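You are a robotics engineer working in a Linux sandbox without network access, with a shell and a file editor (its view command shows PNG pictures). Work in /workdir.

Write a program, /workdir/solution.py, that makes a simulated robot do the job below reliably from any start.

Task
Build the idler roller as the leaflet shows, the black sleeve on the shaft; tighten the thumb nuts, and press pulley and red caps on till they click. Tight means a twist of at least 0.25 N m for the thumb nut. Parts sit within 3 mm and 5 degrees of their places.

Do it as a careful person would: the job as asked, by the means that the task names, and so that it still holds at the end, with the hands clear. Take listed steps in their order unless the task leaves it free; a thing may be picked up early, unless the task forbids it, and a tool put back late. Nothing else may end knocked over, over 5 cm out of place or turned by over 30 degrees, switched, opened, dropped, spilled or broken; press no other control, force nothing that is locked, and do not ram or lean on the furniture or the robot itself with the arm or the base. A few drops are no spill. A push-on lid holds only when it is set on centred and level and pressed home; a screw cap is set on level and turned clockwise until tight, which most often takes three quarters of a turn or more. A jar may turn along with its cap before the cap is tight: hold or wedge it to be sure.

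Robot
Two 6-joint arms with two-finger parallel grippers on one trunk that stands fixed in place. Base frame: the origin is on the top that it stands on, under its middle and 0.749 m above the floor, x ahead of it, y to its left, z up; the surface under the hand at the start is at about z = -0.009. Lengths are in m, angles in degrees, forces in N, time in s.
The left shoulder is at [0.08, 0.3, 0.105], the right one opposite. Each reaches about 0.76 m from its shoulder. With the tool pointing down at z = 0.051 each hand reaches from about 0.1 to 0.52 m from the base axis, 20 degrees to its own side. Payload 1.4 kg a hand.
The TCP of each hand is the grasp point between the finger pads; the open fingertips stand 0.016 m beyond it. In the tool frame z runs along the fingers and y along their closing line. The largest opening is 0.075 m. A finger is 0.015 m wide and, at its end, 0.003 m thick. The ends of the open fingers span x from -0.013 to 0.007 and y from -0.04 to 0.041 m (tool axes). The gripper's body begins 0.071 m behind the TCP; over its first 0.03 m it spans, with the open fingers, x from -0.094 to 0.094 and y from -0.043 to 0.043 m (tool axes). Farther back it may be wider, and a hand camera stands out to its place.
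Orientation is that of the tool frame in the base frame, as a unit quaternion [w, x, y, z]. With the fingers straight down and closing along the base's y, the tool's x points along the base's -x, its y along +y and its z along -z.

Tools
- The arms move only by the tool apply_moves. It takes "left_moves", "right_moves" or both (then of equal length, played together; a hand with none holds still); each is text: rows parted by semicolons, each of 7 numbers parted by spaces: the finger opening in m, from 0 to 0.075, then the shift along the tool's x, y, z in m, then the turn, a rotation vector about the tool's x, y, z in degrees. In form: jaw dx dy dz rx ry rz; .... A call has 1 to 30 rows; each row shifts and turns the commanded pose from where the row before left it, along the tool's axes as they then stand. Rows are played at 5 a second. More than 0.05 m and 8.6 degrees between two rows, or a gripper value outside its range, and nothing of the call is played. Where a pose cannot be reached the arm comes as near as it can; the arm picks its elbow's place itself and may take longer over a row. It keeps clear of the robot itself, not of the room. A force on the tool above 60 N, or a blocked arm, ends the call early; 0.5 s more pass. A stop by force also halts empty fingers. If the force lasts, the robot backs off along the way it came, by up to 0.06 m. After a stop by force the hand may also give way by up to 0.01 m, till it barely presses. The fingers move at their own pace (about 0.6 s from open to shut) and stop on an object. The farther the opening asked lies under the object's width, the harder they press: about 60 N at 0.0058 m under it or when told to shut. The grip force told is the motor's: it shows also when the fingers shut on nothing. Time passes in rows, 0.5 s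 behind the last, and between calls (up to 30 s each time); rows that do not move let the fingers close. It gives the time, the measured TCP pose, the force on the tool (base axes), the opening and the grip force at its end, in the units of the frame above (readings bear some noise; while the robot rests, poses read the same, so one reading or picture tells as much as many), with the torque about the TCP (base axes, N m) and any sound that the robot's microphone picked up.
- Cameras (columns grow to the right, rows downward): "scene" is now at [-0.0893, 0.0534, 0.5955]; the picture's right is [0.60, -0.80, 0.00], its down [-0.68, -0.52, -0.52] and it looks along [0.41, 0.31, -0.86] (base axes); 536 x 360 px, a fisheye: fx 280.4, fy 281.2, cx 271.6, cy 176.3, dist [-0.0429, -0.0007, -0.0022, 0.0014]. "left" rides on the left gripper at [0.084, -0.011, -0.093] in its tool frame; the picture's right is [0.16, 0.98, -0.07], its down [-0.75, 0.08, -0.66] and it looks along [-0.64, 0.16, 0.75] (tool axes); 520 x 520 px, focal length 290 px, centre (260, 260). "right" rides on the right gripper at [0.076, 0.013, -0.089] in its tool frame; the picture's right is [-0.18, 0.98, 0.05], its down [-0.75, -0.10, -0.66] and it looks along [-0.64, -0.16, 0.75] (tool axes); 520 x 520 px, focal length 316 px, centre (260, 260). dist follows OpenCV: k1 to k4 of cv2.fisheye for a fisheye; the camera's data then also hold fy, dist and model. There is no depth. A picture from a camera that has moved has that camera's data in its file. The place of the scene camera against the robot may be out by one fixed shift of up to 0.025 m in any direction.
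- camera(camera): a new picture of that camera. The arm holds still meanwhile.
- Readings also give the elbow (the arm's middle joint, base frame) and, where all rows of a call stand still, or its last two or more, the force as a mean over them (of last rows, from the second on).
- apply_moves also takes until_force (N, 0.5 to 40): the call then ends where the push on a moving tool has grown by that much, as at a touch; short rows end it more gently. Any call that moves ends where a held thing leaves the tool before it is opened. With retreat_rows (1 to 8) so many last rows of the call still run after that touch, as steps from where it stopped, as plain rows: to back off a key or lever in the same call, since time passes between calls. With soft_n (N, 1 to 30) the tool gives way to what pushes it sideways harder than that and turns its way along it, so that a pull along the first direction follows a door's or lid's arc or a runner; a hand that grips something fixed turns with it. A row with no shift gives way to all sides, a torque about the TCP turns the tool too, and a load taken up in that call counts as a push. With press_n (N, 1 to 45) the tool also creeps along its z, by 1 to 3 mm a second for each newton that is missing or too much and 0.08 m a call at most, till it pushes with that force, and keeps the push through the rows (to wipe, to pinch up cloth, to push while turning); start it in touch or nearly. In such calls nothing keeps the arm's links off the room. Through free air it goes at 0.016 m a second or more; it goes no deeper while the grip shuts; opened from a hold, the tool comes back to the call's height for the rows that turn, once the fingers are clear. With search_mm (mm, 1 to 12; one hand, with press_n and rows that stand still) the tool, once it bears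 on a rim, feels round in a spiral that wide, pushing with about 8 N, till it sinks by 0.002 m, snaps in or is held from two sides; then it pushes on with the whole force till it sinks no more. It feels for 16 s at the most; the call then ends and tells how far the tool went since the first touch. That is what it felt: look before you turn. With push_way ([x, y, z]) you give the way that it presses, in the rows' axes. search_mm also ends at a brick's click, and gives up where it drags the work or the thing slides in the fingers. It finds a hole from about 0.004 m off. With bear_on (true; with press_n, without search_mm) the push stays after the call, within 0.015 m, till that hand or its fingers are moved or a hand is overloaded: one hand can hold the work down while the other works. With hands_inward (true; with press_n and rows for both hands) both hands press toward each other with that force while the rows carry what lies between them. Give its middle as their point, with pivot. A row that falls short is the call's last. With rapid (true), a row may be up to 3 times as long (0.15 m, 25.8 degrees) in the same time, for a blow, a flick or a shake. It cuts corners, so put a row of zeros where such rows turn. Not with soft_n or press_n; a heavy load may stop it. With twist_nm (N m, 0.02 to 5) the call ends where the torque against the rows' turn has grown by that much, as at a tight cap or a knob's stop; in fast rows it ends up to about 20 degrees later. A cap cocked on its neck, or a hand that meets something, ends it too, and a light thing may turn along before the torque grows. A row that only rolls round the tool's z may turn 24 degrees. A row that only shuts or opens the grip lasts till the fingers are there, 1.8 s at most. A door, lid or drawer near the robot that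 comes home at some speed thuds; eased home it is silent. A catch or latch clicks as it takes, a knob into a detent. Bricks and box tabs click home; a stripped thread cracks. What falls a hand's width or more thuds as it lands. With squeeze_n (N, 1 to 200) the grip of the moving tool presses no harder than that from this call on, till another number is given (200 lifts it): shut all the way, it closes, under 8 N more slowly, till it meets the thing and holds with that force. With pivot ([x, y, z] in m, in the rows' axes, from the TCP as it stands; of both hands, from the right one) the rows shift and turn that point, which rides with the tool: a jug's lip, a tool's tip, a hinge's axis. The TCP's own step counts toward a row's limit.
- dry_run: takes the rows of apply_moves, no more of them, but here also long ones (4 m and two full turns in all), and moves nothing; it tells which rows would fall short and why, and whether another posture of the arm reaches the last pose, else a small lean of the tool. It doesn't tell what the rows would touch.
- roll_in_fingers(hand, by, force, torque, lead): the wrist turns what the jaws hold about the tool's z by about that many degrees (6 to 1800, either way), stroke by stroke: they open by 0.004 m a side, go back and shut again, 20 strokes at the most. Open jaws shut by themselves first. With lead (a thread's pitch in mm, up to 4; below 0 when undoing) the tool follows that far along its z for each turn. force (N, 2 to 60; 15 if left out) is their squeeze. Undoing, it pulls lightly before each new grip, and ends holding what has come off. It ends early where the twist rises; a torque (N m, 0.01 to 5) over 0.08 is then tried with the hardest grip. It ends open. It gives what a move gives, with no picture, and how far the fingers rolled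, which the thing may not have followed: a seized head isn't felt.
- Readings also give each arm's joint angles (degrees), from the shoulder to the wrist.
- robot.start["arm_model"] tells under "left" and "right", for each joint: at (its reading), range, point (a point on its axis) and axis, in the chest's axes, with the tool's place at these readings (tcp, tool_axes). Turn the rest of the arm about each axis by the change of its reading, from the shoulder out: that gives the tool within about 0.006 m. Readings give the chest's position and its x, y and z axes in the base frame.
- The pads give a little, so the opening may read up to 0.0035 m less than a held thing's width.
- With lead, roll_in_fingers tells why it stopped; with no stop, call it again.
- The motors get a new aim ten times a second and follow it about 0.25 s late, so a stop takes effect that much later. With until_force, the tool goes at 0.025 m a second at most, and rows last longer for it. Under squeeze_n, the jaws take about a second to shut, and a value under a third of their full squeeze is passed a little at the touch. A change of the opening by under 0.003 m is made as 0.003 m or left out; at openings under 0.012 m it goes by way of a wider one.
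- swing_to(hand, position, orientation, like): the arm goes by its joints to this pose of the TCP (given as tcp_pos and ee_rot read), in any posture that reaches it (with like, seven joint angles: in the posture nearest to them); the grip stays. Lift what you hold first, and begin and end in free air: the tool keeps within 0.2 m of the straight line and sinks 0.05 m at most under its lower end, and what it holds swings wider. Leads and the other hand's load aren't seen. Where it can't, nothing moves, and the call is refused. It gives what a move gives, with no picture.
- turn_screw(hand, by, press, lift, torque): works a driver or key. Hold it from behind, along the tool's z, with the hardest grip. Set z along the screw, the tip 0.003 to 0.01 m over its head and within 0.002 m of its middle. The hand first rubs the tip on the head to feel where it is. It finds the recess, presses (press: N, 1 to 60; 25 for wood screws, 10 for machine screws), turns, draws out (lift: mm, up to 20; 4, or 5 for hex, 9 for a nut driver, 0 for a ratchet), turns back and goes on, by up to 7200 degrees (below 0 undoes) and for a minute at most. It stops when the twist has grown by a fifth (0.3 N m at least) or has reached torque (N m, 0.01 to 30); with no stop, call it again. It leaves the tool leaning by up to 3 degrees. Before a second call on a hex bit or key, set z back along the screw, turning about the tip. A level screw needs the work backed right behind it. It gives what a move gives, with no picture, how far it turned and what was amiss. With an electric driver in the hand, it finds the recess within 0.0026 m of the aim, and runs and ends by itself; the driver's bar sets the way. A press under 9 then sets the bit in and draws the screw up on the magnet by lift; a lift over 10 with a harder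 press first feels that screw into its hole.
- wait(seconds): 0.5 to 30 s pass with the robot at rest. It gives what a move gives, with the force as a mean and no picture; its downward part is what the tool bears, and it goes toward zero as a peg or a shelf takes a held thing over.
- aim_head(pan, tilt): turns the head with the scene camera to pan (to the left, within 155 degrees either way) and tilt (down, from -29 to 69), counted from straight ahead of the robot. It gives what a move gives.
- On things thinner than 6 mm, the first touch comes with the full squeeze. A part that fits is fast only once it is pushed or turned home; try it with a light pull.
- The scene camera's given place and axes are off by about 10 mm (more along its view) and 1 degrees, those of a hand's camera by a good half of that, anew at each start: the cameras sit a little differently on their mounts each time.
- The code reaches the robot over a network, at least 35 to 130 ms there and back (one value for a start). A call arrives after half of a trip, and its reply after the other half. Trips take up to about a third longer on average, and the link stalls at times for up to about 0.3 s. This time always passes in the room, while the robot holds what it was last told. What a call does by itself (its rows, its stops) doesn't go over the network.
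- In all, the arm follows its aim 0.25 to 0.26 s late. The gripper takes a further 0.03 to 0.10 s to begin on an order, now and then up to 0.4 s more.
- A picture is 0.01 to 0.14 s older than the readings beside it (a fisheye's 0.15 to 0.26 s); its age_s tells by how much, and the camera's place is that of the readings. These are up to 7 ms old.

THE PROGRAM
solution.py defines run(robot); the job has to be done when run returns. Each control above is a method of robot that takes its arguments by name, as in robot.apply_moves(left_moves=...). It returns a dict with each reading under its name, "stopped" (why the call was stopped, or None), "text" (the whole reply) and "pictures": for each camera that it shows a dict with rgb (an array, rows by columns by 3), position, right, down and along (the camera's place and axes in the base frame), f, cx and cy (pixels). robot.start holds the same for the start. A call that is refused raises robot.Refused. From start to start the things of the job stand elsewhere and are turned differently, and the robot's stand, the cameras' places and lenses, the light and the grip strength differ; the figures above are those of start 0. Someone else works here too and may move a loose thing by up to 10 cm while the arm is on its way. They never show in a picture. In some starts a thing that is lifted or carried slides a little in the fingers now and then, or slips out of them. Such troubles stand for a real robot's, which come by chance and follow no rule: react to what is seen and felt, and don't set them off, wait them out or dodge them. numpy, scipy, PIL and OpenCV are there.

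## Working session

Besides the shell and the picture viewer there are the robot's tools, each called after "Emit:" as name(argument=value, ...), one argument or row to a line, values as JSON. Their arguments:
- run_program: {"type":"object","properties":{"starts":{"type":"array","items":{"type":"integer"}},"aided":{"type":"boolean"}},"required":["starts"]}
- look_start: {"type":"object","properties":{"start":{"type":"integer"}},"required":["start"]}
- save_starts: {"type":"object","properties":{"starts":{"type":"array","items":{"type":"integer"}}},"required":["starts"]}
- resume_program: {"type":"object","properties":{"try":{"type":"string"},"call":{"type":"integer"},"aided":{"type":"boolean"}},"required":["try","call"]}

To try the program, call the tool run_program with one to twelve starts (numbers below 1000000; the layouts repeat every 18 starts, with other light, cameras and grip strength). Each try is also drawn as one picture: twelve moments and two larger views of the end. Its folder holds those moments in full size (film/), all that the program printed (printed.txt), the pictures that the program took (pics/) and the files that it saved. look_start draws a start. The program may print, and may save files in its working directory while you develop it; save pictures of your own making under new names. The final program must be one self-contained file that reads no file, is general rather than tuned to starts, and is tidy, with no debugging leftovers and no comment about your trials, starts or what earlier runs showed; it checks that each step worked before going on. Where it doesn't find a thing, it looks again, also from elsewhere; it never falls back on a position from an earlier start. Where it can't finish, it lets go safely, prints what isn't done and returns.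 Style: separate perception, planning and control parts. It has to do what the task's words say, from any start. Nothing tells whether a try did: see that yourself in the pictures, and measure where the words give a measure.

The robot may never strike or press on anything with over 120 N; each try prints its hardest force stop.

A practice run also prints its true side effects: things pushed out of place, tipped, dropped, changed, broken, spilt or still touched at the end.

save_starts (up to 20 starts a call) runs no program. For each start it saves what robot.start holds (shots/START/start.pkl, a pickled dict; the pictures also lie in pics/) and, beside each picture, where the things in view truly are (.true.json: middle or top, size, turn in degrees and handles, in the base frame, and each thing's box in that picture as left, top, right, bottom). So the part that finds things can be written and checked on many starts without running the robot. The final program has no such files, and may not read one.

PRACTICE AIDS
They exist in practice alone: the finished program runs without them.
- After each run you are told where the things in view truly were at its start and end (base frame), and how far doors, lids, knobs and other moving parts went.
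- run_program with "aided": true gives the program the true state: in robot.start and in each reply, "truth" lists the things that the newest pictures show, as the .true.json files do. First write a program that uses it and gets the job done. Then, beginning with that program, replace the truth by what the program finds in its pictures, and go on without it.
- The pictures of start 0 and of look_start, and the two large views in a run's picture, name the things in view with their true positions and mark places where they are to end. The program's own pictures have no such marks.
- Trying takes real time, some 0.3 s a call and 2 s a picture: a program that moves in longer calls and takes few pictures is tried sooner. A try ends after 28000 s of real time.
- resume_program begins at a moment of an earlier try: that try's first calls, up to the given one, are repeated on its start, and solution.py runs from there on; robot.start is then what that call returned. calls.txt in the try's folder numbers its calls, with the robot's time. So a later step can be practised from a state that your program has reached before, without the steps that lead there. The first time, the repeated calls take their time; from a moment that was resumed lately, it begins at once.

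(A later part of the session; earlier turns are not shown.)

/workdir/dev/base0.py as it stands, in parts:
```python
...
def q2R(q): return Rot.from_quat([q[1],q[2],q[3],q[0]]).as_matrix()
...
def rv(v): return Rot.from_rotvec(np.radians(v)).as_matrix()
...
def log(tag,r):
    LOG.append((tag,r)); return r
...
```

View /workdir/v/a.png

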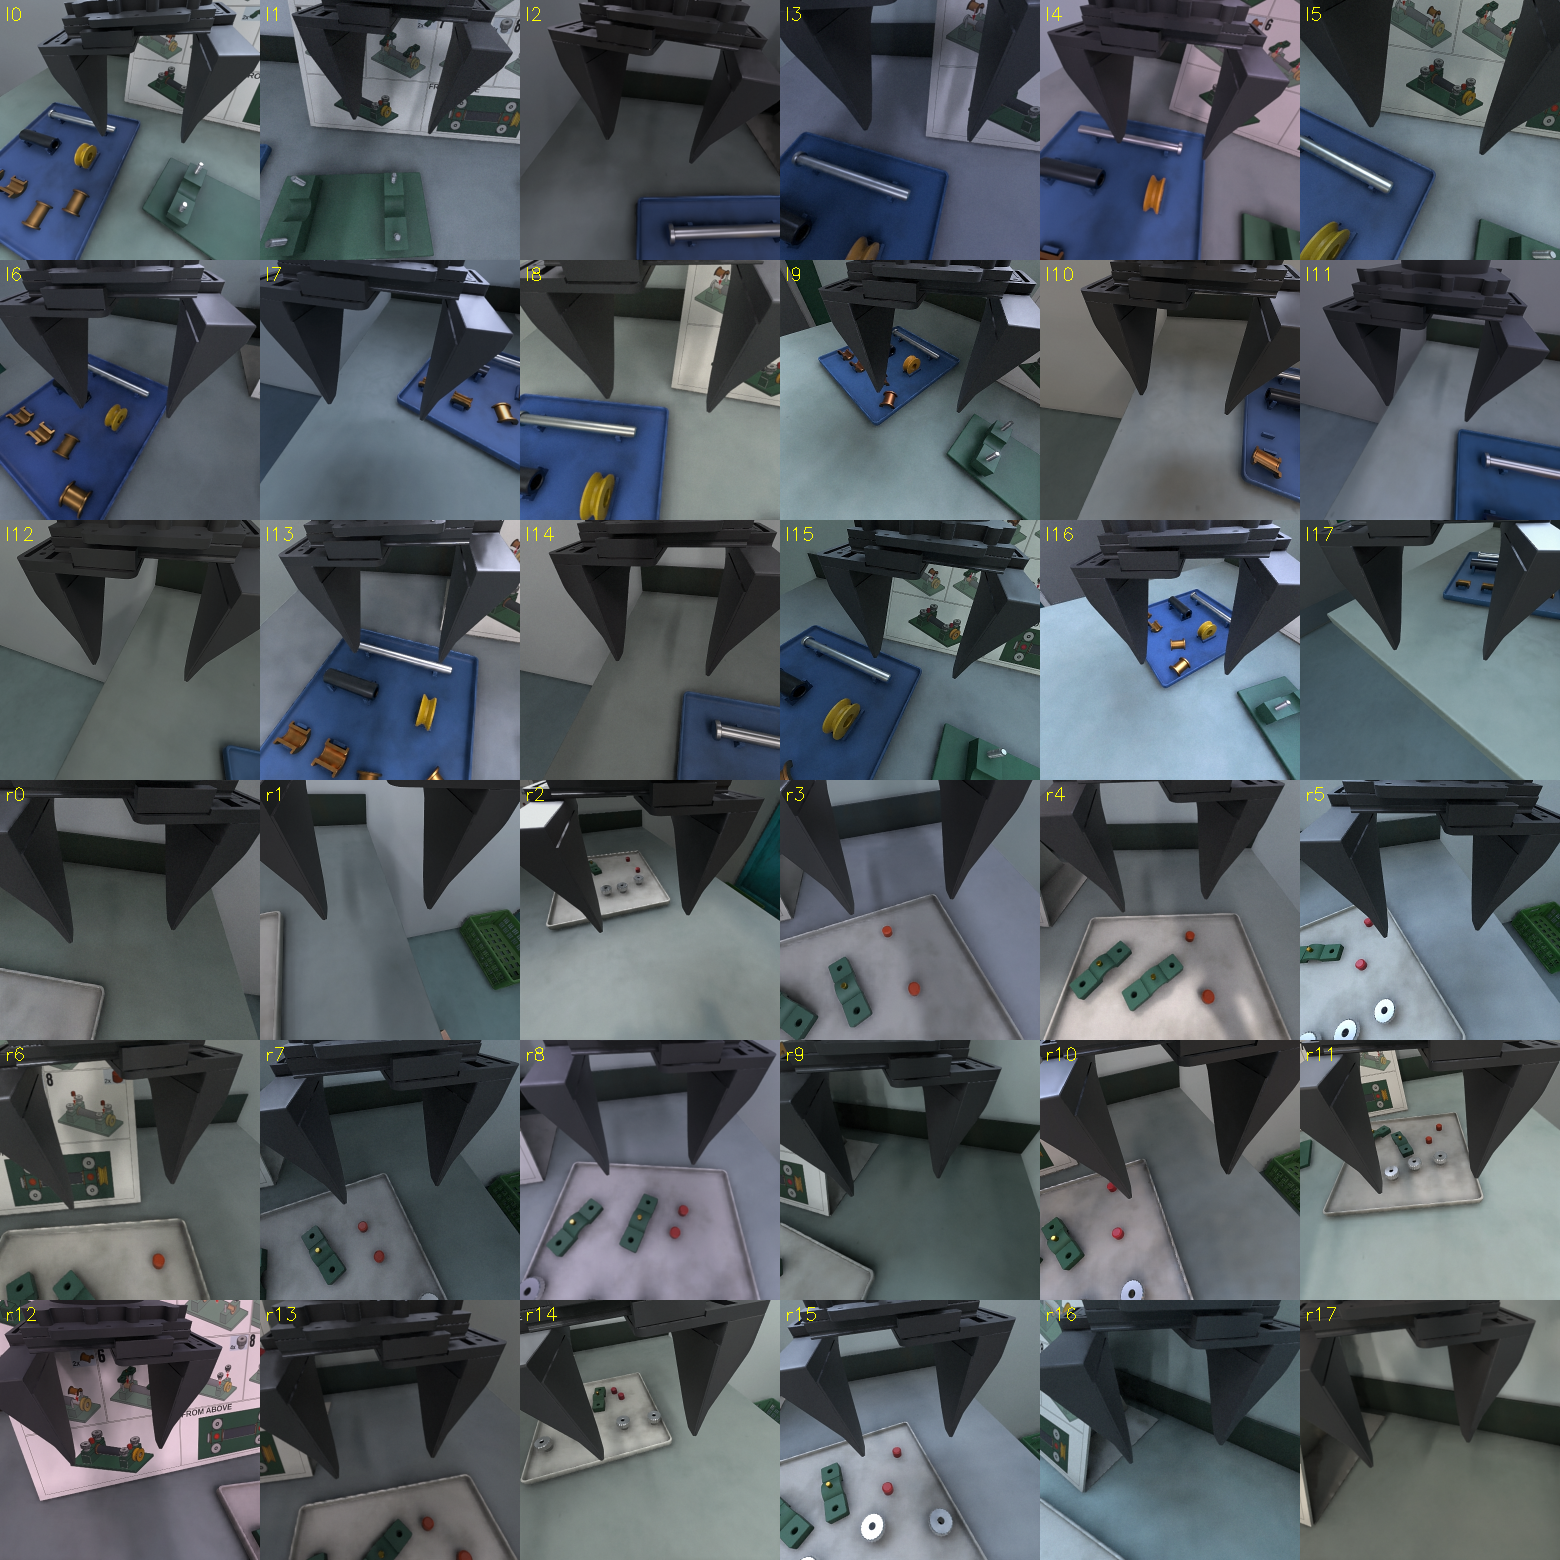

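```bash
cd /workdir; python3 - <<'E'
import pickle,numpy as np,cv2
exec(open('dev/base0.py').read())
np.set_printoptions(precision=4,suppress=True,linewidth=200)
def zero(m):
    idx=[0,1,3,4,5,6]
    P=np.array(m['point'])[idx];A=np.array(m['axis'])[idx];at=np.array(m['at'])[idx]
    tcp=np.array(m['tcp']);T=np.array(m['tool_axes']).T
    tgt=np.array([0,0,90,90,90,0.])
    for i in range(6):
        R=rv(A[i]/np.linalg.norm(A[i])*(tgt[i]-at[i]))
        for j in range(i+1,6):
            P[j]=P[i]+R@(P[j]-P[i]);A[j]=R@A[j]
        tcp=P[i]+R@(tcp-P[i]);T=R@T
    return P,A,tcp,T
for side in ['left','right']:
  Z=[zero(pickle.load(open(f'shots/{s}/start.pkl','rb'))['arm_model'][side]) for s in range(18)]
  for k in range(4):
    a=np.array([z[k] for z in Z]); print(a.mean(0),a.std(0).max())
print([pickle.load(open(f'shots/{s}/start.pkl','rb'))['chest position'] for s in range(8)])
L=pickle.load(open('runs/003_start5/log.pkl','rb'))
P,A,tcp,T=zero(L[0][1]['arm_model']['left'])
for tag,r in L[:30]:
    if tag!='move':continue
    q=np.array(r['left_joint angles'])[[0,1,3,4,5,6]]-[0,0,90,90,90,0]
    p=tcp.copy();R=T.copy()
    for i in range(5,-1,-1):
        Q=rv(A[i]*q[i]);p=P[i]+Q@(p-P[i]);R=Q@R
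    print((p+[0,0,0.105]-r['left_tcp_pos'])*1000,np.degrees(Rot.from_matrix(R@q2R(r['left_ee_rot']).T).as_rotvec()),r['chest position'])
E
```

```text
[[ 0.06    0.3    -0.0409]
 [ 0.08    0.3    -0.    ]
 [ 0.08    0.3     0.264 ]
 [ 0.325   0.3     0.324 ]
 [ 0.3645  0.3     0.25  ]
 [ 0.325   0.3     0.2147]] 3.9731013499282234e-05
[[ 0.  0. -1.]
 [ 0.  1.  0.]
 [ 0.  1.  0.]
 [ 0.  1.  0.]
 [ 1.  0.  0.]
 [-0.  0.  1.]] 0.00010865866100986893
[0.281  0.3    0.0837] 2.9329781633641915e-05
[[-1. -0.  0.]
 [-0.  1. -0.]
 [-0. -0. -1.]] 0.00010865866100987611
[[ 0.06   -0.3    -0.0409]
 [ 0.08   -0.3    -0.    ]
 [ 0.08   -0.3     0.264 ]
 [ 0.325  -0.3     0.324 ]
 [ 0.3645 -0.3     0.25  ]
 [ 0.325  -0.3     0.2147]] 3.668749832472652e-05
[[ 0.  0.  1.]
 [ 0.  1.  0.]
 [ 0.  1.  0.]
 [ 0.  1.  0.]
 [-1.  0.  0.]
 [-0.  0. -1.]] 6.632570790565388e-05
[ 0.281  -0.3     0.0837] 4.494920094228607e-05
[[-1.  0. -0.]
 [ 0.  1.  0.]
 [ 0.  0. -1.]] 8.607864762323638e-05
[[-0.0002, -0.0001, 0.1048], [-0.0002, 0.0001, 0.105], [0.0001, 0.0001, 0.105], [0.0001, -0.0001, 0.105], [0.0, 0.0, 0.1051], [0.0001, 0.0002, 0.1049], [-0.0001, 0.0, 0.1049], [-0.0001, 0.0001, 0.105]]
[0.2132 0.1219 0.2405] [-0.0283 -0.0542  0.053 ] [0.0001, 0.0002, 0.1049]
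[ 0.0531 -0.1467  0.3387] [-0.0366  0.0171  0.0454] [0.0001, 0.0002, 0.1049]
[-0.0613  0.1266 -0.2172] [-0.0132  0.0043  0.0044] [0.0001, 0.0002, 0.1049]
[0.0115 0.0512 0.064 ] [ 0.0155 -0.0146  0.0407] [0.0001, 0.0002, 0.1049]
[ 0.3497 -0.0865 -0.09  ] [-0.0621  0.0459  0.0756] [0.0001, 0.0002, 0.1049]
[-0.1868  0.1552  0.1761] [ 0.0024  0.0085 -0.0214] [0.0001, 0.0002, 0.1049]
[ 0.2108  0.1248 -0.0218] [-0.0846 -0.0774  0.0682] [0.0001, 0.0002, 0.1049]
[-0.2708 -0.3004 -0.2327] [-0.0394  0.0618  0.0324] [0.0001, 0.0002, 0.1049]
[-0.2484 -0.3533 -0.5366] [-0.0762  0.0712 -0.0801] [0.0001, 0.0002, 0.1049]
[0.3247 0.3468 0.4203] [-0.023  -0.0237 -0.0408] [0.0001, 0.0002, 0.1049]
[-0.2551  0.0814 -0.0562] [ 0.0948  0.1701 -0.1001] [0.0001, 0.0002, 0.1049]
[ 0.1205 -0.1992  0.0017] [-0.1113  0.0076 -0.0459] [0.0001, 0.0002, 0.1049]
[0.2822 0.0982 0.1405] [-0.0214  0.0403  0.0441] [0.0001, 0.0002, 0.1049]
[0.2822 0.0982 0.1405] [-0.0214  0.0403  0.0441] [0.0001, 0.0002, 0.1049]
[0.2822 0.0982 0.1405] [-0.0214  0.0403  0.0441] [0.0001, 0.0002, 0.1049]
[ 0.1457  0.0255 -0.116 ] [-0.0024 -0.0198 -0.0728] [0.0001, 0.0002, 0.1049]
```

Emit:
save_starts(
  starts=[18,19,22,36,37,40,23,41,30,28],
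)

```text
shots/18: start.pkl, pics/000_scene.true.json, pics/000_right.true.json, pics/000_left.true.json
shots/19: start.pkl, pics/000_scene.true.json, pics/000_right.true.json, pics/000_left.true.json
shots/22: start.pkl, pics/000_scene.true.json, pics/000_right.true.json, pics/000_left.true.json
shots/36: start.pkl, pics/000_scene.true.json, pics/000_right.true.json, pics/000_left.true.json
shots/37: start.pkl, pics/000_scene.true.json, pics/000_right.true.json, pics/000_left.true.json
shots/40: start.pkl, pics/000_scene.true.json, pics/000_right.true.json, pics/000_left.true.json
shots/23: start.pkl, pics/000_scene.true.json, pics/000_right.true.json, pics/000_left.true.json
shots/41: start.pkl, pics/000_scene.true.json, pics/000_right.true.json, pics/000_left.true.json
shots/30: start.pkl, pics/000_scene.true.json, pics/000_right.true.json, pics/000_left.true.json
shots/28: start.pkl, pics/000_scene.true.json, pics/000_right.true.json, pics/000_left.true.json
```

```bash
cd /workdir; python3 - <<'E'
import json,pickle
for grp in [(0,18,36),(1,19,37),(4,22,40),(12,30),(10,28)]:
  for s in grp:
    t=json.load(open(f'/workdir/shots/{s}/pics/000_scene.true.json'))['things']
    print('---',s, pickle.load(open(f'shots/{s}/start.pkl','rb'))['left_tcp_pos'])
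    print('  ',' | '.join('%s %s %s %d %d'%(x['name'].split()[-1],x['centre'][:2],max(x['size']),x['yaw'],x['tilt']) for x in t if x['name'] in('bearing bed','idler shaft','bearing shell','bearing cap')))
E
```

```text
--- 0 [0.3973, 0.2925, 0.1132]
   bed [0.358, 0.183] 0.188 -113 0 | shell [0.354, 0.536] 0.029 80 15 | shell [0.345, 0.482] 0.029 80 15 | shell [0.32, 0.425] 0.029 -7 180 | shell [0.344, 0.379] 0.029 172 180 | shaft [0.486, 0.431] 0.156 -10 90 | cap [0.365, -0.065] 0.073 -115 0 | cap [0.339, -0.131] 0.073 -81 0
--- 18 [0.3973, 0.2923, 0.1131]
   bed [0.358, 0.183] 0.188 -113 0 | shell [0.32, 0.425] 0.029 -6 180 | shell [0.344, 0.379] 0.029 172 180 | shaft [0.486, 0.431] 0.156 -10 90 | cap [0.365, -0.065] 0.073 -115 0 | cap [0.339, -0.131] 0.073 -81 0
--- 36 [0.3973, 0.2926, 0.1131]
   bed [0.358, 0.183] 0.188 -113 0 | shell [0.345, 0.482] 0.029 80 15 | shell [0.32, 0.425] 0.029 -6 180 | shell [0.344, 0.379] 0.029 172 180 | shaft [0.486, 0.431] 0.156 -10 90 | cap [0.365, -0.065] 0.073 -115 0 | cap [0.339, -0.131] 0.073 -81 0
--- 1 [0.3967, 0.2932, 0.1124]
   bed [0.316, 0.326] 0.201 106 0 | shell [0.116, 0.632] 0.03 108 15 | shell [0.134, 0.576] 0.03 108 15 | shell [0.134, 0.529] 0.03 -150 180 | shell [0.181, 0.473] 0.03 -113 180 | shaft [0.292, 0.597] 0.167 18 90 | cap [0.345, 0.04] 0.078 -100 0 | cap [0.377, -0.06] 0.078 120 0
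--- 19 [0.3967, 0.2931, 0.1127]
   bed [0.316, 0.326] 0.201 106 0 | shell [0.116, 0.632] 0.03 108 15 | shell [0.134, 0.576] 0.03 108 15 | shell [0.134, 0.529] 0.03 -150 180 | shell [0.181, 0.473] 0.03 -113 180 | shaft [0.292, 0.597] 0.167 18 90 | cap [0.345, 0.04] 0.078 -100 0 | cap [0.377, -0.06] 0.078 120 0
--- 37 [0.3967, 0.2931, 0.1127]
   bed [0.316, 0.326] 0.201 106 0 | shell [0.116, 0.632] 0.03 108 15 | shell [0.134, 0.576] 0.03 108 15 | shell [0.134, 0.529] 0.03 -150 180 | shell [0.181, 0.473] 0.03 -113 180 | shaft [0.292, 0.597] 0.167 18 90 | cap [0.345, 0.04] 0.078 -100 0 | cap [0.377, -0.06] 0.078 120 0
--- 4 [0.3981, 0.2919, 0.1104]
   bed [0.328, 0.081] 0.205 -95 0 | shell [0.285, 0.381] 0.031 92 15 | shell [0.282, 0.33] 0.031 114 180 | shell [0.271, 0.269] 0.031 67 180 | shaft [0.448, 0.357] 0.17 -178 90 | cap [0.378, -0.202] 0.08 43 0 | cap [0.353, -0.271] 0.08 -150 0
--- 22 [0.3981, 0.2921, 0.1104]
   bed [0.328, 0.081] 0.205 -95 0 | shell [0.284, 0.44] 0.031 92 15 | shell [0.285, 0.381] 0.031 92 15 | shell [0.282, 0.33] 0.031 114 180 | shell [0.271, 0.269] 0.031 67 180 | shaft [0.448, 0.357] 0.17 -178 90 | cap [0.378, -0.202] 0.08 43 0 | cap [0.353, -0.271] 0.08 -150 0
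--- 40 [0.398, 0.2924, 0.1102]
   bed [0.328, 0.081] 0.205 -95 0 | shell [0.284, 0.44] 0.031 92 15 | shell [0.285, 0.381] 0.031 92 15 | shell [0.282, 0.33] 0.031 114 180 | shell [0.271, 0.269] 0.031 67 180 | shaft [0.448, 0.357] 0.17 -178 90 | cap [0.378, -0.202] 0.08 43 0 | cap [0.353, -0.271] 0.08 -150 0
--- 12 [0.3966, 0.2937, 0.1126]
   bed [0.243, -0.221] 0.186 -107 0 | shell [0.168, 0.14] 0.028 84 11 | shell [0.195, 0.088] 0.028 94 15 | shell [0.177, 0.04] 0.028 67 180 | shell [0.22, -0.016] 0.028 -173 180 | shaft [0.343, 0.072] 0.155 4 90 | cap [0.274, -0.434] 0.073 80 0
--- 30 [0.3966, 0.2938, 0.1126]
   bed [0.243, -0.221] 0.186 -107 0 | shell [0.168, 0.14] 0.028 84 11 | shell [0.195, 0.088] 0.028 94 15 | shell [0.177, 0.04] 0.028 67 180 | shell [0.22, -0.016] 0.028 -173 180 | shaft [0.343, 0.072] 0.155 4 90
--- 10 [0.1872, 0.6315, 0.1065]
   bed [0.302, 0.182] 0.186 -90 0 | shell [0.19, 0.532] 0.028 74 15 | shell [0.215, 0.471] 0.028 88 15 | shell [0.197, 0.428] 0.028 78 180 | shell [0.189, 0.372] 0.028 138 180 | shaft [0.359, 0.439] 0.154 -2 90 | cap [0.402, -0.078] 0.072 146 0 | cap [0.407, -0.136] 0.072 -52 0
--- 28 [0.1869, 0.6313, 0.1067]
   bed [0.302, 0.182] 0.186 -90 0 | shell [0.19, 0.532] 0.028 74 15 | shell [0.215, 0.471] 0.028 88 15 | shell [0.197, 0.428] 0.028 78 180 | shell [0.189, 0.372] 0.028 138 180 | shaft [0.359, 0.439] 0.154 -2 90 | cap [0.402, -0.078] 0.072 146 0 | cap [0.407, -0.136] 0.072 -52 0
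```

```bash
cd /workdir; cat > dev/kin0.py <<'E'
import numpy as np, pickle, cv2, time
from scipy.spatial.transform import Rotation as Rot
def q2R(q): return Rot.from_quat([q[1],q[2],q[3],q[0]]).as_matrix()
def R2q(R):
    q=Rot.from_matrix(R).as_quat(); return [float(q[3]),float(q[0]),float(q[1]),float(q[2])]
def rv(v): return cv2.Rodrigues(np.radians(np.array(v,float)))[0]
def vr(R): return np.degrees(Rot.from_matrix(R).as_rotvec())
def Rx(a): return rv([a,0,0])
def Ry(a): return rv([0,a,0])
def Rz(a): return rv([0,0,a])
DOWN=np.array([[-1,0,0],[0,1,0],[0,0,-1.]])
def down(yaw=0,pitch=0,roll=0): return Rz(yaw)@Ry(-pitch)@Rx(roll)@DOWN
def pose(p=(0,0,0),R=np.eye(3)):
    T=np.eye(4);T[:3,:3]=R;T[:3,3]=p;return T
def inv(T): return pose(-T[:3,:3].T@T[:3,3],T[:3,:3].T)
SG={'left':np.array([-1,1,1,1,1,1.]),'right':np.array([1,1,1,1,-1,-1.])}
Q0=np.array([0,0,90,90,90,0.])
BY={'left':0.3,'right':-0.3}
LO=np.array([-148,-88,-88,-178,-88,-118.]);HI=np.array([148,118,85,-2,88,118.])
def frames(a,side):
    T=pose([0.06,BY[side],0.105],Rz(a[0]));F=[T]
    for p,R in (([0.02,0,0],Ry(a[1])),([0,0,0.264],Ry(a[2])),([0.245,0,0.06],Ry(a[3])),([0,0,-0.074],Rx(a[4])),([0,0,0],Rz(a[5])),([-0.044,0,-0.1663],DOWN)):
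        T=T@pose(p,R);F.append(T)
    return F
def fk(a,side): return frames(a,side)[-1]
AX=[2,1,1,1,0,2]
def jac(a,side):
    F=frames(a,side);p=F[-1][:3,3]
    return np.array([np.r_[np.cross(F[i][:3,AX[i]],p-F[i][:3,3]),F[i][:3,AX[i]]] for i in range(6)]).T
def ik(T,side):
    R=T[:3,:3];W=T[:3,3]-R@[0.044,0,0.1663]-[0.06,BY[side],0.105]
    a1=np.degrees(np.arctan2(W[1],W[0]))
    M=Rz(-a1)@R@DOWN
    a5=np.degrees(np.arcsin(-M[1,2]));pit=np.arctan2(M[0,2],M[2,2]);a6=np.degrees(np.arctan2(M[1,0],M[1,1]))
    r=np.hypot(W[0],W[1])-0.02+0.074*np.sin(pit);h=W[2]+0.074*np.cos(pit)
    l1=0.264;l2=np.hypot(0.245,0.06);d=np.hypot(r,h)
    if d>=l1+l2: return None
    a2=np.arctan2(r,h)-np.arccos((l1*l1+d*d-l2*l2)/(2*l1*d))
    a3=np.pi-np.arccos((l1*l1+l2*l2-d*d)/(2*l1*l2))-np.arctan2(0.245,0.06)
    return np.array([a1,np.degrees(a2),np.degrees(a3),np.degrees(pit-a2-a3),a5,a6])
def ok(T,side,m=3):
    a=ik(T,side); return a is not None and (a>LO+m).all() and (a<HI-m).all()
def read_a(r,side):
    a=(np.array(r[side+'_joint angles'])[[0,1,3,4,5,6]]-Q0)*SG[side]
    T=fk(a,side);J=jac(a,side)*np.pi/180
    e=np.r_[np.array(r[side+'_tcp_pos'])-T[:3,3],np.radians(vr(q2R(r[side+'_ee_rot'])@T[:3,:3].T))]
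    w=np.r_[[1/0.0001]*3,[1/0.001]*3]
    A=np.vstack([J*w[:,None],np.eye(6)/0.03]);b=np.r_[e*w,np.zeros(6)]
    return a+np.linalg.lstsq(A,b,rcond=None)[0]
LOG=[]
def dump(): pickle.dump(LOG,open('log.pkl','wb'))
class Arm:
    def __init__(s,robot,side):
        s.r=robot;s.side=side;s.last=robot.start;s.jaw=0.075
        s.T=fk(s.a(),side)
    def a(s): return read_a(s.last,s.side)
    def meas(s): return fk(s.a(),s.side)
    def swing(s,T):
        s.last=s.r.swing_to(hand=s.side,position=[float(x) for x in T[:3,3]],orientation=R2q(T[:3,:3]));s.T=T.copy()
        LOG.append(dict(kind='swing',side=s.side,cmd=s.T.copy(),r=s.last));return s.last
    def rows(s,T,jaw=None,step=0.03,ang=7,n=None):
        jaw=s.jaw if jaw is None else jaw
        w=vr(s.T[:3,:3].T@T[:3,:3]);d=T[:3,3]-s.T[:3,3]
        n=n or max(1,int(np.ceil(max(np.linalg.norm(d)/step,np.linalg.norm(w)/ang))))
        out=[]
        for i in range(n):
            dl=s.T[:3,:3].T@d/n
            out.append('%.4f %.6f %.6f %.6f %.4f %.4f %.4f'%(jaw,*dl,*(w/n)))
            s.T=s.T@pose(dl,rv(w/n))
        s.jaw=jaw
        return out
    def play(s,rows,tag='',**kw):
        for i in range(0,len(rows),30):
            s.last=s.r.apply_moves(**{s.side+'_moves':';'.join(rows[i:i+30])},**kw)
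            if 'out of reach' in s.last['text'] or s.last['stopped']: print('!!',tag,s.last['stopped'],[l for l in s.last['text'].split('\n') if 'reach' in l])
        LOG.append(dict(kind='move',tag=tag,side=s.side,cmd=s.T.copy(),r=s.last))
        return s.last
    def go(s,T=None,jaw=None,step=0.03,ang=7,tag='',hold=0,**kw):
        T=s.T if T is None else T
        rows=s.rows(T,jaw,step,ang)
        for i in range(hold): rows+=s.rows(T)
        return s.play(rows,tag,**kw)
    def pic(s,tag=''):
        r=s.r.camera(camera=s.side)
        LOG.append(dict(kind='pic',tag=tag,side=s.side,cmd=s.T.copy(),r=s.last,pic=r['pictures'][s.side],truth=r.get('truth')))
        return r
E
cat dev/kin0.py > solution.py; cat >> solution.py <<'E'
def run(robot):
    t0=time.time()
    LOG.append(dict(kind='start',r=robot.start))
    rng=np.random.default_rng(0)
    try:
        for side,pts in (('left',[(0.36,0.33,0.09),(0.45,0.5,0.07)]),('right',[(0.3,-0.12,0.09)])):
            A=Arm(robot,side)
            for p in pts:
                T=pose(p,down(10,5))
                r=A.swing(T); 
                a0=ik(T,side)
                A.go(tag='still');A.go(tag='still')
                amp=np.array([.2,.2,.2,.4,.4,.7])
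                for k in list(range(1,8))+list(range(6,-8,-1))+list(range(-6,8)):
                    A.go(fk(a0+amp*k*[1,1,-1,1,1,1],side),tag='stair')
                for k in range(25):
                    A.go(fk(a0+amp*rng.normal(size=6)*4,side),tag='rand')
                    if k%5==0: A.go(tag='still')
                for k in range(10):
                    a=a0+amp*rng.normal(size=6)*4
                    rows=[]
                    for j in range(10,-1,-1):
                        rows+=A.rows(fk(a+amp*0.5*j*(-1)**j*[1,1,-1,1,1,1] if 0 else a+amp*np.array([1,1,-1,1,1,1])*0.42*j*(-1)**j,side),step=0.05,ang=8.5)
                    A.play(rows,tag='dither')
        print(r['text'])
    finally:
        dump(); print(time.time()-t0)
E
```

```text
(no output)
```

Emit:
run_program(
  starts=[8],
)

```text
start 8: the program ran to its end; ended at 273 s after 234 calls; force stops 0; side effects: none; picture: runs/005_start8/film.png
truly, at the start (base frame, m): bearing bed middle [0.3, 0.084, 0.025], turned -90.0 degrees; bearing shell middle [0.231, 0.367, 0.007], turned -153.0 degrees; bearing shell middle [0.259, 0.305, 0.007], turned -6.0 degrees; idler shaft middle [0.393, 0.401, 0.015], turned 5.0 degrees; roller sleeve middle [0.322, 0.443, 0.019], turned -175.0 degrees; bearing cap middle [0.39, -0.19, 0.012], turned 44.0 degrees; bearing cap middle [0.377, -0.274, 0.012], turned -126.0 degrees; belt pulley middle [0.329, 0.336, 0.019], turned 5.0 degrees; nipple cap middle [0.352, -0.316, 0.006], turned -104.0 degrees; thumb nut middle [0.328, -0.148, 0.01], turned 164.0 degrees; thumb nut middle [0.296, -0.209, 0.01], turned 166.0 degrees; nipple cap middle [0.378, -0.336, 0.006], turned 92.0 degrees; thumb nut middle [0.281, -0.265, 0.01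], turned -167.0 degrees; thumb nut middle [0.264, -0.339, 0.01], turned -18.0 degrees; idler cap tray middle [0.338, -0.268, 0.003], turned -106.0 degrees; idler shaft tray middle [0.311, 0.393, 0.008], turned -85.0 degrees
truly, at the end (base frame, m): bearing bed middle [0.3, 0.084, 0.025], turned -90.0 degrees; bearing shell middle [0.238, 0.415, 0.007], turned 95.0 degrees; bearing shell middle [0.231, 0.367, 0.007], turned -153.0 degrees; bearing shell middle [0.259, 0.305, 0.007], turned -6.0 degrees; idler shaft middle [0.393, 0.401, 0.015], turned 5.0 degrees; roller sleeve middle [0.322, 0.443, 0.019], turned -175.0 degrees; bearing cap middle [0.39, -0.19, 0.012], turned 44.0 degrees; bearing cap middle [0.377, -0.274, 0.012], turned -126.0 degrees; belt pulley middle [0.329, 0.336, 0.019], turned 5.0 degrees; thumb nut middle [0.328, -0.148, 0.01], turned 164.0 degrees; thumb nut middle [0.296, -0.209, 0.01], turned 166.0 degrees; thumb nut middle [0.281, -0.265, 0.01], turned -167.0 degrees; thumb nut middle [0.264, -0.339, 0.01], turned -18.0 degrees; idler cap tray middle [0.338, -0.268, 0.003], turned -106.0 degrees; idler shaft tray middle [0.311, 0.393, 0.008], turned -85.0 degrees; idler roller leaflet middle [0.58, 0.078, 0.129], turned -92.0 degrees
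clock: 182.4
left_tcp_pos: [0.4438, 0.4981, 0.0652]
left_ee_rot: [0.022, -0.076, 0.997, 0.01]
left_force: [1.7, 1.2, 0.2]
left_moment: [0.0, 0.0, 0.02]
left_gripper_width: 0.0749
left_finger_force: 0.0
left_joint angles: [-25.6, 46.3, 0.0, 52.9, 78.0, 90.1, -16.8]
left_elbow: [0.2499, 0.391, 0.287]
right_tcp_pos: [0.2946, -0.119, 0.0907]
right_ee_rot: [0.024, -0.108, 0.994, 0.008]
right_force: [2.5, 2.7, 2.0]
right_moment: [0.05, 0.04, 0.05]
right_gripper_width: 0.0749
right_finger_force: 0.0
right_joint angles: [34.7, 11.9, 0.0, 98.8, 66.5, 90.5, 22.3]
right_elbow: [0.1209, -0.2579, 0.363]
chest position: [-0.0, -0.0, 0.1049]
chest axes: [[1.0, 0.0, 0.0], [0.0, 1.0, 0.0], [0.0, 0.0, 1.0]]
head pan, tilt: [0.5, 68.8]
235.46745610237122
```

```bash
cd /workdir; python3 -c "import matplotlib; print(matplotlib.__version__)"; which gcc cc; pip list 2>/dev/null | head -40; python3 - <<'E'
exec(open('dev/kin0.py').read())
np.set_printoptions(precision=2,suppress=True,linewidth=200,floatmode='fixed',sign=' ')
L=pickle.load(open('runs/005_start8/log.pkl','rb'))
a0=None
for e in L[1:80]:
    s=e['side'];c=ik(e['cmd'],s);a=read_a(e['r'],s)
    if e['kind']=='swing':a0=c
    J=jac(a,s);tau=J.T@np.r_[e['r'][s+'_force'],e['r'][s+'_moment']]
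    print(e.get('tag','swing')[:2],c-a0,a-a0,tau)
E
```

```text
sw [ 0.00  0.00  0.00  0.00  0.00  0.00] [-0.20  0.97 -1.19  2.35 -0.47 -1.19] [-0.03 -0.39 -1.08 -0.62 -0.04 -0.02]
st [ 0.00  0.00  0.00  0.00  0.00  0.00] [-0.17  1.02 -0.95  0.83 -0.46 -0.99] [ 0.01 -0.44 -1.19 -0.71  0.00 -0.05]
st [ 0.00  0.00  0.00  0.00  0.00  0.00] [-0.17  1.02 -0.95  0.83 -0.46 -0.99] [-0.29 -0.40 -1.28 -0.85 -0.19  0.05]
st [ 0.20  0.20 -0.20  0.40  0.40  0.70] [-0.16  1.01 -0.95  0.84 -0.43 -0.37] [-0.30 -0.29 -0.91 -0.61 -0.19  0.04]
st [ 0.40  0.40 -0.40  0.80  0.80  1.40] [-0.09  1.02 -0.95  0.85  0.16  0.41] [-0.21 -0.50 -1.16 -0.67 -0.13  0.01]
st [ 0.60  0.60 -0.60  1.20  1.20  2.10] [ 0.01  1.03 -0.99  0.90  0.55  1.32] [-0.23  0.05 -0.18 -0.20 -0.18 -0.01]
st [ 0.80  0.80 -0.80  1.60  1.60  2.80] [ 0.49  1.03 -0.97  0.91  0.76  1.70] [-0.40 -0.07 -0.24 -0.19 -0.25  0.05]
st [ 1.00  1.00 -1.00  2.00  2.00  3.50] [ 0.48  1.03 -0.99  1.11  1.35  2.50] [-0.23 -0.00 -0.29 -0.33 -0.11 -0.04]
st [ 1.20  1.20 -1.20  2.40  2.40  4.20] [ 0.80  1.04 -1.00  1.41  1.57  3.20] [-0.08  0.14  0.39  0.21 -0.07 -0.06]
st [ 1.40  1.40 -1.40  2.80  2.80  4.90] [ 0.79  1.05 -1.01  1.76  2.14  3.90] [-0.39  0.12  0.51  0.34 -0.22 -0.02]
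st [ 1.20  1.20 -1.20  2.40  2.40  4.20] [ 0.79  1.05 -1.04  1.94  2.05  3.93] [-0.18  0.15  0.60  0.42 -0.06 -0.03]
st [ 1.00  1.00 -1.00  2.00  2.00  3.50] [ 0.75  1.04 -0.99  1.90  2.03  3.89] [-0.19 -0.15 -0.31 -0.16 -0.11  0.05]
st [ 0.80  0.80 -0.80  1.60  1.60  2.80] [ 0.72  1.02 -0.97  1.83  1.93  3.63] [ 0.12 -0.37 -0.58 -0.20  0.10  0.06]
st [ 0.60  0.60 -0.60  1.20  1.20  2.10] [ 0.59  1.03 -0.96  1.82  1.85  3.20] [-0.19 -0.11 -0.26 -0.11 -0.09  0.12]
st [ 0.40  0.40 -0.40  0.80  0.80  1.40] [ 0.50  1.03 -0.97  1.60  1.36  2.31] [-0.00 -0.31 -0.55 -0.24  0.00  0.05]
st [ 0.20  0.20 -0.20  0.40  0.40  0.70] [ 0.41  1.01 -0.94  1.15  1.25  1.71] [ 0.29 -0.23 -0.74 -0.45  0.16  0.03]
st [ 0.00  0.00  0.00 -0.00  0.00 -0.00] [ 0.43  1.02 -0.95  1.14  0.68  1.12] [ 0.12 -0.54 -1.25 -0.73  0.07  0.04]
st [-0.20 -0.20  0.20 -0.40 -0.40 -0.70] [ 0.08  1.03 -0.86  0.51  0.43  0.43] [ 0.41 -0.25 -1.31 -1.00  0.25 -0.01]
st [-0.40 -0.40  0.40 -0.80 -0.80 -1.40] [ 0.03  0.95 -0.51 -0.15 -0.13 -0.29] [ 0.15 -0.32 -1.21 -0.84  0.09  0.04]
st [-0.60 -0.60  0.60 -1.20 -1.20 -2.10] [-0.14  0.72 -0.16 -0.66 -0.37 -1.17] [ 0.01 -0.26 -1.20 -0.90  0.01  0.04]
st [-0.80 -0.80  0.80 -1.60 -1.60 -2.80] [-0.23  0.74 -0.16 -0.88 -0.96 -1.79] [ 0.36 -0.45 -1.48 -0.99  0.18  0.01]
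st [-1.00 -1.00  1.00 -2.00 -2.00 -3.50] [-0.66  0.52  0.03 -1.17 -1.03 -2.22] [ 0.24 -0.28 -1.20 -0.85  0.12  0.04]
st [-1.20 -1.20  1.20 -2.40 -2.40 -4.20] [-0.65  0.08  0.43 -1.75 -1.81 -3.40] [ 0.31 -0.33 -1.28 -0.90  0.18  0.03]
st [-1.40 -1.40  1.40 -2.80 -2.80 -4.90] [-0.96 -0.02  0.62 -2.17 -1.91 -3.82] [ 0.46 -0.21 -1.03 -0.77  0.25 -0.02]
st [-1.20 -1.20  1.20 -2.40 -2.40 -4.20] [-0.95 -0.01  0.61 -2.18 -1.92 -3.79] [ 0.27 -0.16 -1.14 -0.91  0.13  0.02]
st [-1.00 -1.00  1.00 -2.00 -2.00 -3.50] [-0.89  0.02  0.57 -2.13 -1.92 -3.73] [ 0.16 -0.22 -0.90 -0.66  0.04 -0.00]
st [-0.80 -0.80  0.80 -1.60 -1.60 -2.80] [-0.74  0.01  0.53 -2.06 -1.85 -3.68] [-0.09 -0.13 -0.33 -0.25 -0.01 -0.07]
st [-0.60 -0.60  0.60 -1.20 -1.20 -2.10] [-0.76  0.01  0.55 -1.85 -1.72 -3.12] [-0.14  0.20  0.19 -0.02 -0.11 -0.03]
st [-0.40 -0.40  0.40 -0.80 -0.80 -1.40] [-0.65  0.03  0.52 -1.70 -1.64 -2.50] [ 0.06  0.21  0.05 -0.14  0.01 -0.06]
st [-0.20 -0.20  0.20 -0.40 -0.40 -0.70] [-0.67  0.01  0.53 -1.58 -1.04 -1.59] [-0.04  0.21  0.32  0.07 -0.02 -0.06]
st [-0.00  0.00  0.00 -0.00  0.00  0.00] [-0.62  0.02  0.51 -0.88 -0.64 -0.99] [-0.14  0.19  0.42  0.21 -0.11 -0.03]
st [ 0.20  0.20 -0.20  0.40  0.40  0.70] [-0.21  0.00  0.53 -0.57 -0.37 -0.28] [-0.09  0.06  0.41  0.32 -0.07 -0.03]
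st [ 0.40  0.40 -0.40  0.80  0.80  1.40] [-0.17  0.06  0.49  0.05  0.16  0.43] [-0.24  0.33  1.11  0.73 -0.12 -0.05]
st [ 0.60  0.60 -0.60  1.20  1.20  2.10] [-0.06  0.10  0.43  0.54  0.67  1.32] [-0.05  0.42  1.14  0.67 -0.03 -0.09]
st [ 0.80  0.80 -0.80  1.60  1.60  2.80] [ 0.34  0.10  0.36  0.86  0.77  1.73] [-0.27  0.42  1.33  0.86 -0.16 -0.02]
st [ 1.00  1.00 -1.00  2.00  2.00  3.50] [ 0.43  0.11  0.33  1.02  1.28  2.58] [-0.34  0.40  1.05  0.59 -0.20 -0.02]
st [ 1.20  1.20 -1.20  2.40  2.40  4.20] [ 0.45  0.41 -0.07  1.62  1.77  3.30] [-0.17  0.46  1.57  1.07 -0.10 -0.03]
st [ 1.40  1.40 -1.40  2.80  2.80  4.90] [ 0.70  0.71 -0.54  2.25  2.18  3.97] [-0.33  0.63  1.58  0.92 -0.17 -0.05]
ra [ 0.10 -0.11  0.51  0.17 -0.86  1.01] [ 0.39  0.58 -0.40  1.44  0.36  2.58] [ 0.05 -0.35 -0.80 -0.43  0.02  0.06]
st [ 0.10 -0.11  0.51  0.17 -0.86  1.01] [ 0.31  0.58 -0.41  1.02 -0.14  2.10] [ 0.23 -0.24 -0.89 -0.58  0.11  0.03]
ra [ 1.04  0.76 -0.56 -2.02 -1.00  0.12] [ 0.70  0.63 -0.46 -0.68 -0.44  1.01] [-0.05  0.31  0.29  0.06 -0.03  0.08]
ra [-1.86 -0.18 -1.00 -1.17 -0.87 -0.89] [-1.67  0.61 -0.44 -0.96 -0.52  0.30] [-0.08  0.30  0.15 -0.09 -0.02  0.07]
ra [ 0.33  0.83 -0.10  2.19 -1.06  0.98] [-0.32  0.60 -0.45  1.23 -0.55  0.42] [-0.16  0.07 -0.09 -0.15 -0.09  0.03]
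ra [ 0.72  0.08 -0.59 -1.47 -0.73  0.62] [ 0.33  0.59 -0.46  0.16 -0.43  0.39] [-0.17  0.57  0.58  0.12 -0.08 -0.01]
ra [-0.81 -0.17 -0.13  0.87  0.34  1.00] [-0.00  0.57 -0.42 -0.19 -0.34  0.42] [-0.08 -0.09 -0.88 -0.79 -0.07  0.00]
st [-0.81 -0.17 -0.13  0.87  0.34  1.00] [-0.09  0.58 -0.41  0.01 -0.36  0.41] [ 0.11 -0.30 -0.87 -0.60  0.06 -0.08]
ra [-0.52 -0.10  0.63  2.39 -2.01  4.24] [-0.09  0.62 -0.28  1.52 -1.13  2.80] [ 0.36 -0.33 -1.18 -0.87  0.25 -0.10]
ra [ 1.08  0.63  0.21 -0.50  2.33  5.49] [ 0.98  0.60 -0.08  0.82  0.95  4.10] [-0.15 -0.19 -0.42 -0.21 -0.12 -0.03]
ra [ 1.44  1.05  0.29 -1.93 -0.01  1.84] [ 1.11  0.63 -0.13 -0.65  0.85  3.00] [-0.31  0.12  0.43  0.32 -0.16  0.11]
ra [-1.03  0.32  0.34  1.11 -1.89 -1.85] [-0.35  0.62 -0.08  0.21 -1.12 -0.59] [ 0.16 -0.41 -0.48 -0.13  0.12  0.03]
ra [-0.35 -0.94  1.39 -0.79  0.53 -0.72] [-0.29  0.53  0.29  0.27 -0.13 -0.99] [ 0.10 -0.53 -1.48 -0.89  0.03 -0.03]
st [-0.35 -0.94  1.39 -0.79  0.53 -0.72] [-0.33  0.31  0.53 -0.08  0.05 -0.98] [-0.16 -0.30 -1.01 -0.66 -0.12  0.02]
ra [ 1.27  1.06  0.51 -3.53  0.08  1.91] [ 0.82  0.41  0.44 -2.19 -0.03  0.49] [-0.21 -0.00  0.13  0.16 -0.14 -0.01]
ra [ 0.80 -0.49  1.46 -2.11 -1.06  2.62] [ 0.69  0.34  0.52 -2.61 -0.16  1.61] [-0.15 -0.38 -0.82 -0.46 -0.01 -0.00]
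ra [ 0.04  1.60  0.15 -1.01 -0.60 -3.06] [ 0.49  0.52  0.45 -1.76 -0.36 -1.32] [ 0.25  0.08  0.41  0.29  0.13 -0.02]
ra [-1.02  0.50  0.46  2.07 -1.21  4.73] [-0.68  0.64  0.44  1.30 -0.45  3.21] [ 0.26  0.03 -0.27 -0.28  0.23 -0.08]
ra [-0.23  1.26 -0.35 -1.18  0.40  2.89] [-0.44  0.71  0.42  0.29 -0.28  3.73] [-0.05  0.37  0.84  0.52 -0.04  0.05]
st [-0.23  1.26 -0.35 -1.18  0.40  2.89] [-0.39  0.68  0.41 -0.28 -0.25  3.71] [ 0.09  0.52  0.87  0.44 -0.03  0.07]
ra [ 0.13 -0.47 -1.07 -2.24  0.80  2.77] [-0.41  0.63  0.44 -1.29  0.15  3.64] [-0.23  0.89  0.68 -0.02 -0.16  0.13]
ra [-0.13 -0.86  0.70 -2.05 -1.14  1.74] [-0.39  0.02  0.55 -1.56 -0.53  2.99] [ 0.10 -0.19 -1.20 -0.95  0.05  0.06]
ra [-1.80  0.31 -0.47  0.17 -0.12  0.57] [-1.39  0.11  0.42 -0.76 -0.44  1.72] [ 0.05  0.03  0.41  0.31  0.03  0.01]
ra [ 0.56 -0.61  1.14  1.16  1.35  3.26] [-0.08  0.08  0.63  0.05  0.55  2.29] [-0.37 -0.39 -1.32 -0.94 -0.25  0.02]
ra [ 0.63  0.68  0.06 -2.28 -0.22 -2.15] [ 0.04  0.13  0.61 -1.09  0.57 -0.48] [ 0.07  0.34  0.59  0.30  0.01  0.05]
st [ 0.63  0.68  0.06 -2.28 -0.22 -2.15] [ 0.04  0.12  0.64 -1.57  0.56 -1.28] [-0.22  0.13  0.58  0.47 -0.13  0.06]
ra [-1.14  0.21 -0.45 -1.65 -1.67  0.75] [-0.56  0.16  0.56 -1.59 -0.61 -0.41] [ 0.30  0.56  1.08  0.52  0.26 -0.10]
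ra [ 0.29  1.06 -0.01  1.67  2.24  3.22] [-0.25  0.23  0.53  0.81  1.24  2.10] [-0.37  0.35  1.14  0.70 -0.20  0.01]
ra [-1.89  0.98  0.27  0.68  0.59  1.07] [-1.36  0.32  0.55  1.14  1.18  2.00] [ 0.12  0.41  1.24  0.79  0.07  0.04]
ra [ 0.26 -0.29 -1.52 -0.17 -1.29  3.02] [-0.49  0.25 -1.06  0.92 -0.34  2.21] [ 0.11  0.46  0.66  0.28  0.07 -0.03]
di [-0.23  0.07 -0.68 -0.82 -0.02 -4.16] [-0.41  0.23 -1.06 -0.38  0.02 -3.67] [-0.05 -0.07 -0.38 -0.30 -0.02  0.06]
di [ 0.24 -0.08 -0.95 -3.84  0.82 -0.83] [ 0.12  0.22 -1.06 -3.56  0.77 -0.99] [-0.13  0.01 -0.22 -0.23 -0.04 -0.02]
di [-0.42 -0.19  1.45 -0.08  0.14 -4.16] [-0.21  0.24  1.05 -0.47  0.46 -3.60] [ 0.22  0.18  0.03 -0.18  0.17 -0.01]
di [ 1.32  0.73  0.85  0.08  1.47  1.04] [ 1.17  0.23  1.05  0.23  1.33  0.92] [-0.09  0.11  0.15  0.07 -0.04  0.00]
di [ 0.49 -0.12 -1.18  1.65 -3.10 -0.67] [ 0.60  0.20 -0.27  1.34 -2.77 -0.50] [-0.11  0.27  0.59  0.30 -0.02  0.01]
di [-0.16 -0.83  0.49 -0.32 -0.70  1.46] [-0.31  0.12  0.03 -0.26 -0.94  1.50] [-0.00 -0.39 -0.88 -0.46 -0.07  0.04]
di [-0.38  1.11  0.28 -0.76 -3.11 -3.66] [-0.31  0.59 -0.07 -0.77 -2.86 -3.28] [ 0.20 -0.16 -0.07  0.05  0.13 -0.02]
di [ 0.87 -0.04 -0.23  2.63 -2.05 -1.64] [ 0.59  0.51 -0.05  2.05 -2.12 -1.62] [ 0.09 -0.07 -0.52 -0.43  0.10 -0.02]
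di [-0.38  0.47 -0.53 -0.98 -2.57  2.04] [-0.31  0.52 -0.05 -1.04 -2.47  2.02] [ 0.21  0.18  0.12 -0.02  0.17 -0.07]
di [ 0.64 -0.38  0.13 -2.07 -0.75  3.86] [ 0.52  0.48  0.03 -2.26 -0.94  3.70] [ 0.04  0.01 -0.31 -0.30  0.01  0.01]
sw [ 0.00  0.00  0.00  0.00  0.00  0.00] [ 0.26 -0.86  1.25 -1.40  0.78  1.95] [-0.10  1.23  2.01  1.55 -0.07  0.12]Traceback (most recent call last):
  File "<string>", line 1, in <module>
    import matplotlib; print(matplotlib.__version__)
    ^^^^^^^^^^^^^^^^^
ModuleNotFoundError: No module named 'matplotlib'
which: no gcc in (/usr/local/sbin:/usr/local/bin:/usr/sbin:/usr/bin:/sbin:/bin)
which: no cc in (/usr/local/sbin:/usr/local/bin:/usr/sbin:/usr/bin:/sbin:/bin)
```

```bash
cd /workdir; cat dev/kin0.py > solution.py; cat >> solution.py <<'E'
def thing(robot,name):
    return [t for t in robot.start['truth'] if t['name']==name]
def run(robot):
    t0=time.time(); print(time.ctime())
    LOG.append(dict(kind='start',r=robot.start))
    rng=np.random.default_rng(0)
    bed=np.array(thing(robot,'bearing bed')[0]['centre'])
    arms={s:Arm(robot,s) for s in ('left','right')}
    def park(A):
        sg=1 if A.side=='left' else -1
        A.go(fk([60*sg,-10,10,-15,0,0],A.side))
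    def view(A,c,yaw,pitch,roll,dist,aim=22):
        R=down(yaw,pitch,roll)
        d=np.array([-np.sin(np.radians(aim)),0,np.cos(np.radians(aim))])
        return pose(np.array(c)-R@(np.array([0.08,0,-0.09])+d*dist),R)
    try:
        for A in arms.values():
            A.swing(pose([0.33,BY[A.side],0.13],down(0,10))); park(A)
        for pan in (35,0,-35):
            r=robot.aim_head(pan=pan,tilt=55)
            robot.wait(seconds=0.5)
            r=robot.camera(camera='scene');LOG.append(dict(kind='scene',pic=r['pictures']['scene'],truth=r.get('truth')))
        for side,A in arms.items():
            for j in (0.05,0.025,0.01,0.0,0.075):
                A.go(jaw=j,hold=2);A.pic('fingers')
            az=np.degrees(np.arctan2(bed[1]-BY[side],bed[0]-0.06))
            n=0
            yaws=np.linspace(-85,85,14)
            for y in yaws:
                for k in range(50):
                    T=view(A,bed,az+y,rng.uniform(-20,20),rng.uniform(-20,20),rng.uniform(0.17,0.24))
                    if ok(T,side) and T[2,3]>0.09 and T[0,3]<0.42:
                        A.go(T,hold=3);A.pic('bed');break
            T=view(A,bed,az*0.5,0,0,0.19);A.go(T,hold=3);a0=ik(T,side);A.pic('bedsmall')
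            amp=np.array([.2,.3,.3,.4,.4,.7])
            for k in range(12):
                A.go(fk(a0+amp*rng.normal(size=6)*5,side),hold=2);A.pic('bedsmall')
            names=['belt pulley','idler shaft','roller sleeve','bearing shell'] if side=='left' else ['bearing cap','thumb nut','nipple cap']
            for nm in names:
                c=np.array(thing(robot,nm)[0]['centre'])
                A.go(pose(A.T[:3,3]*[1,1,0]+[0,0,0.10],A.T[:3,:3]))
                A.go(pose([c[0],c[1],0.10],down(0,5)))
                for y,pt,d in ((-70,10,0.155),(0,25,0.16),(0,-15,0.15),(70,0,0.15)):
                    T=view(A,c,y,pt,0,d,aim=25)
                    T[2,3]=max(T[2,3],0.066 if side=='left' else 0.052)
                    if ok(T,side): A.go(T,hold=2);A.pic(nm)
            A.go(pose(A.T[:3,3]*[1,1,0]+[0,0,0.10],A.T[:3,:3]))
            park(A)
    finally:
        dump(); print(time.time()-t0,time.ctime())
E
```

```text
(no output)
```

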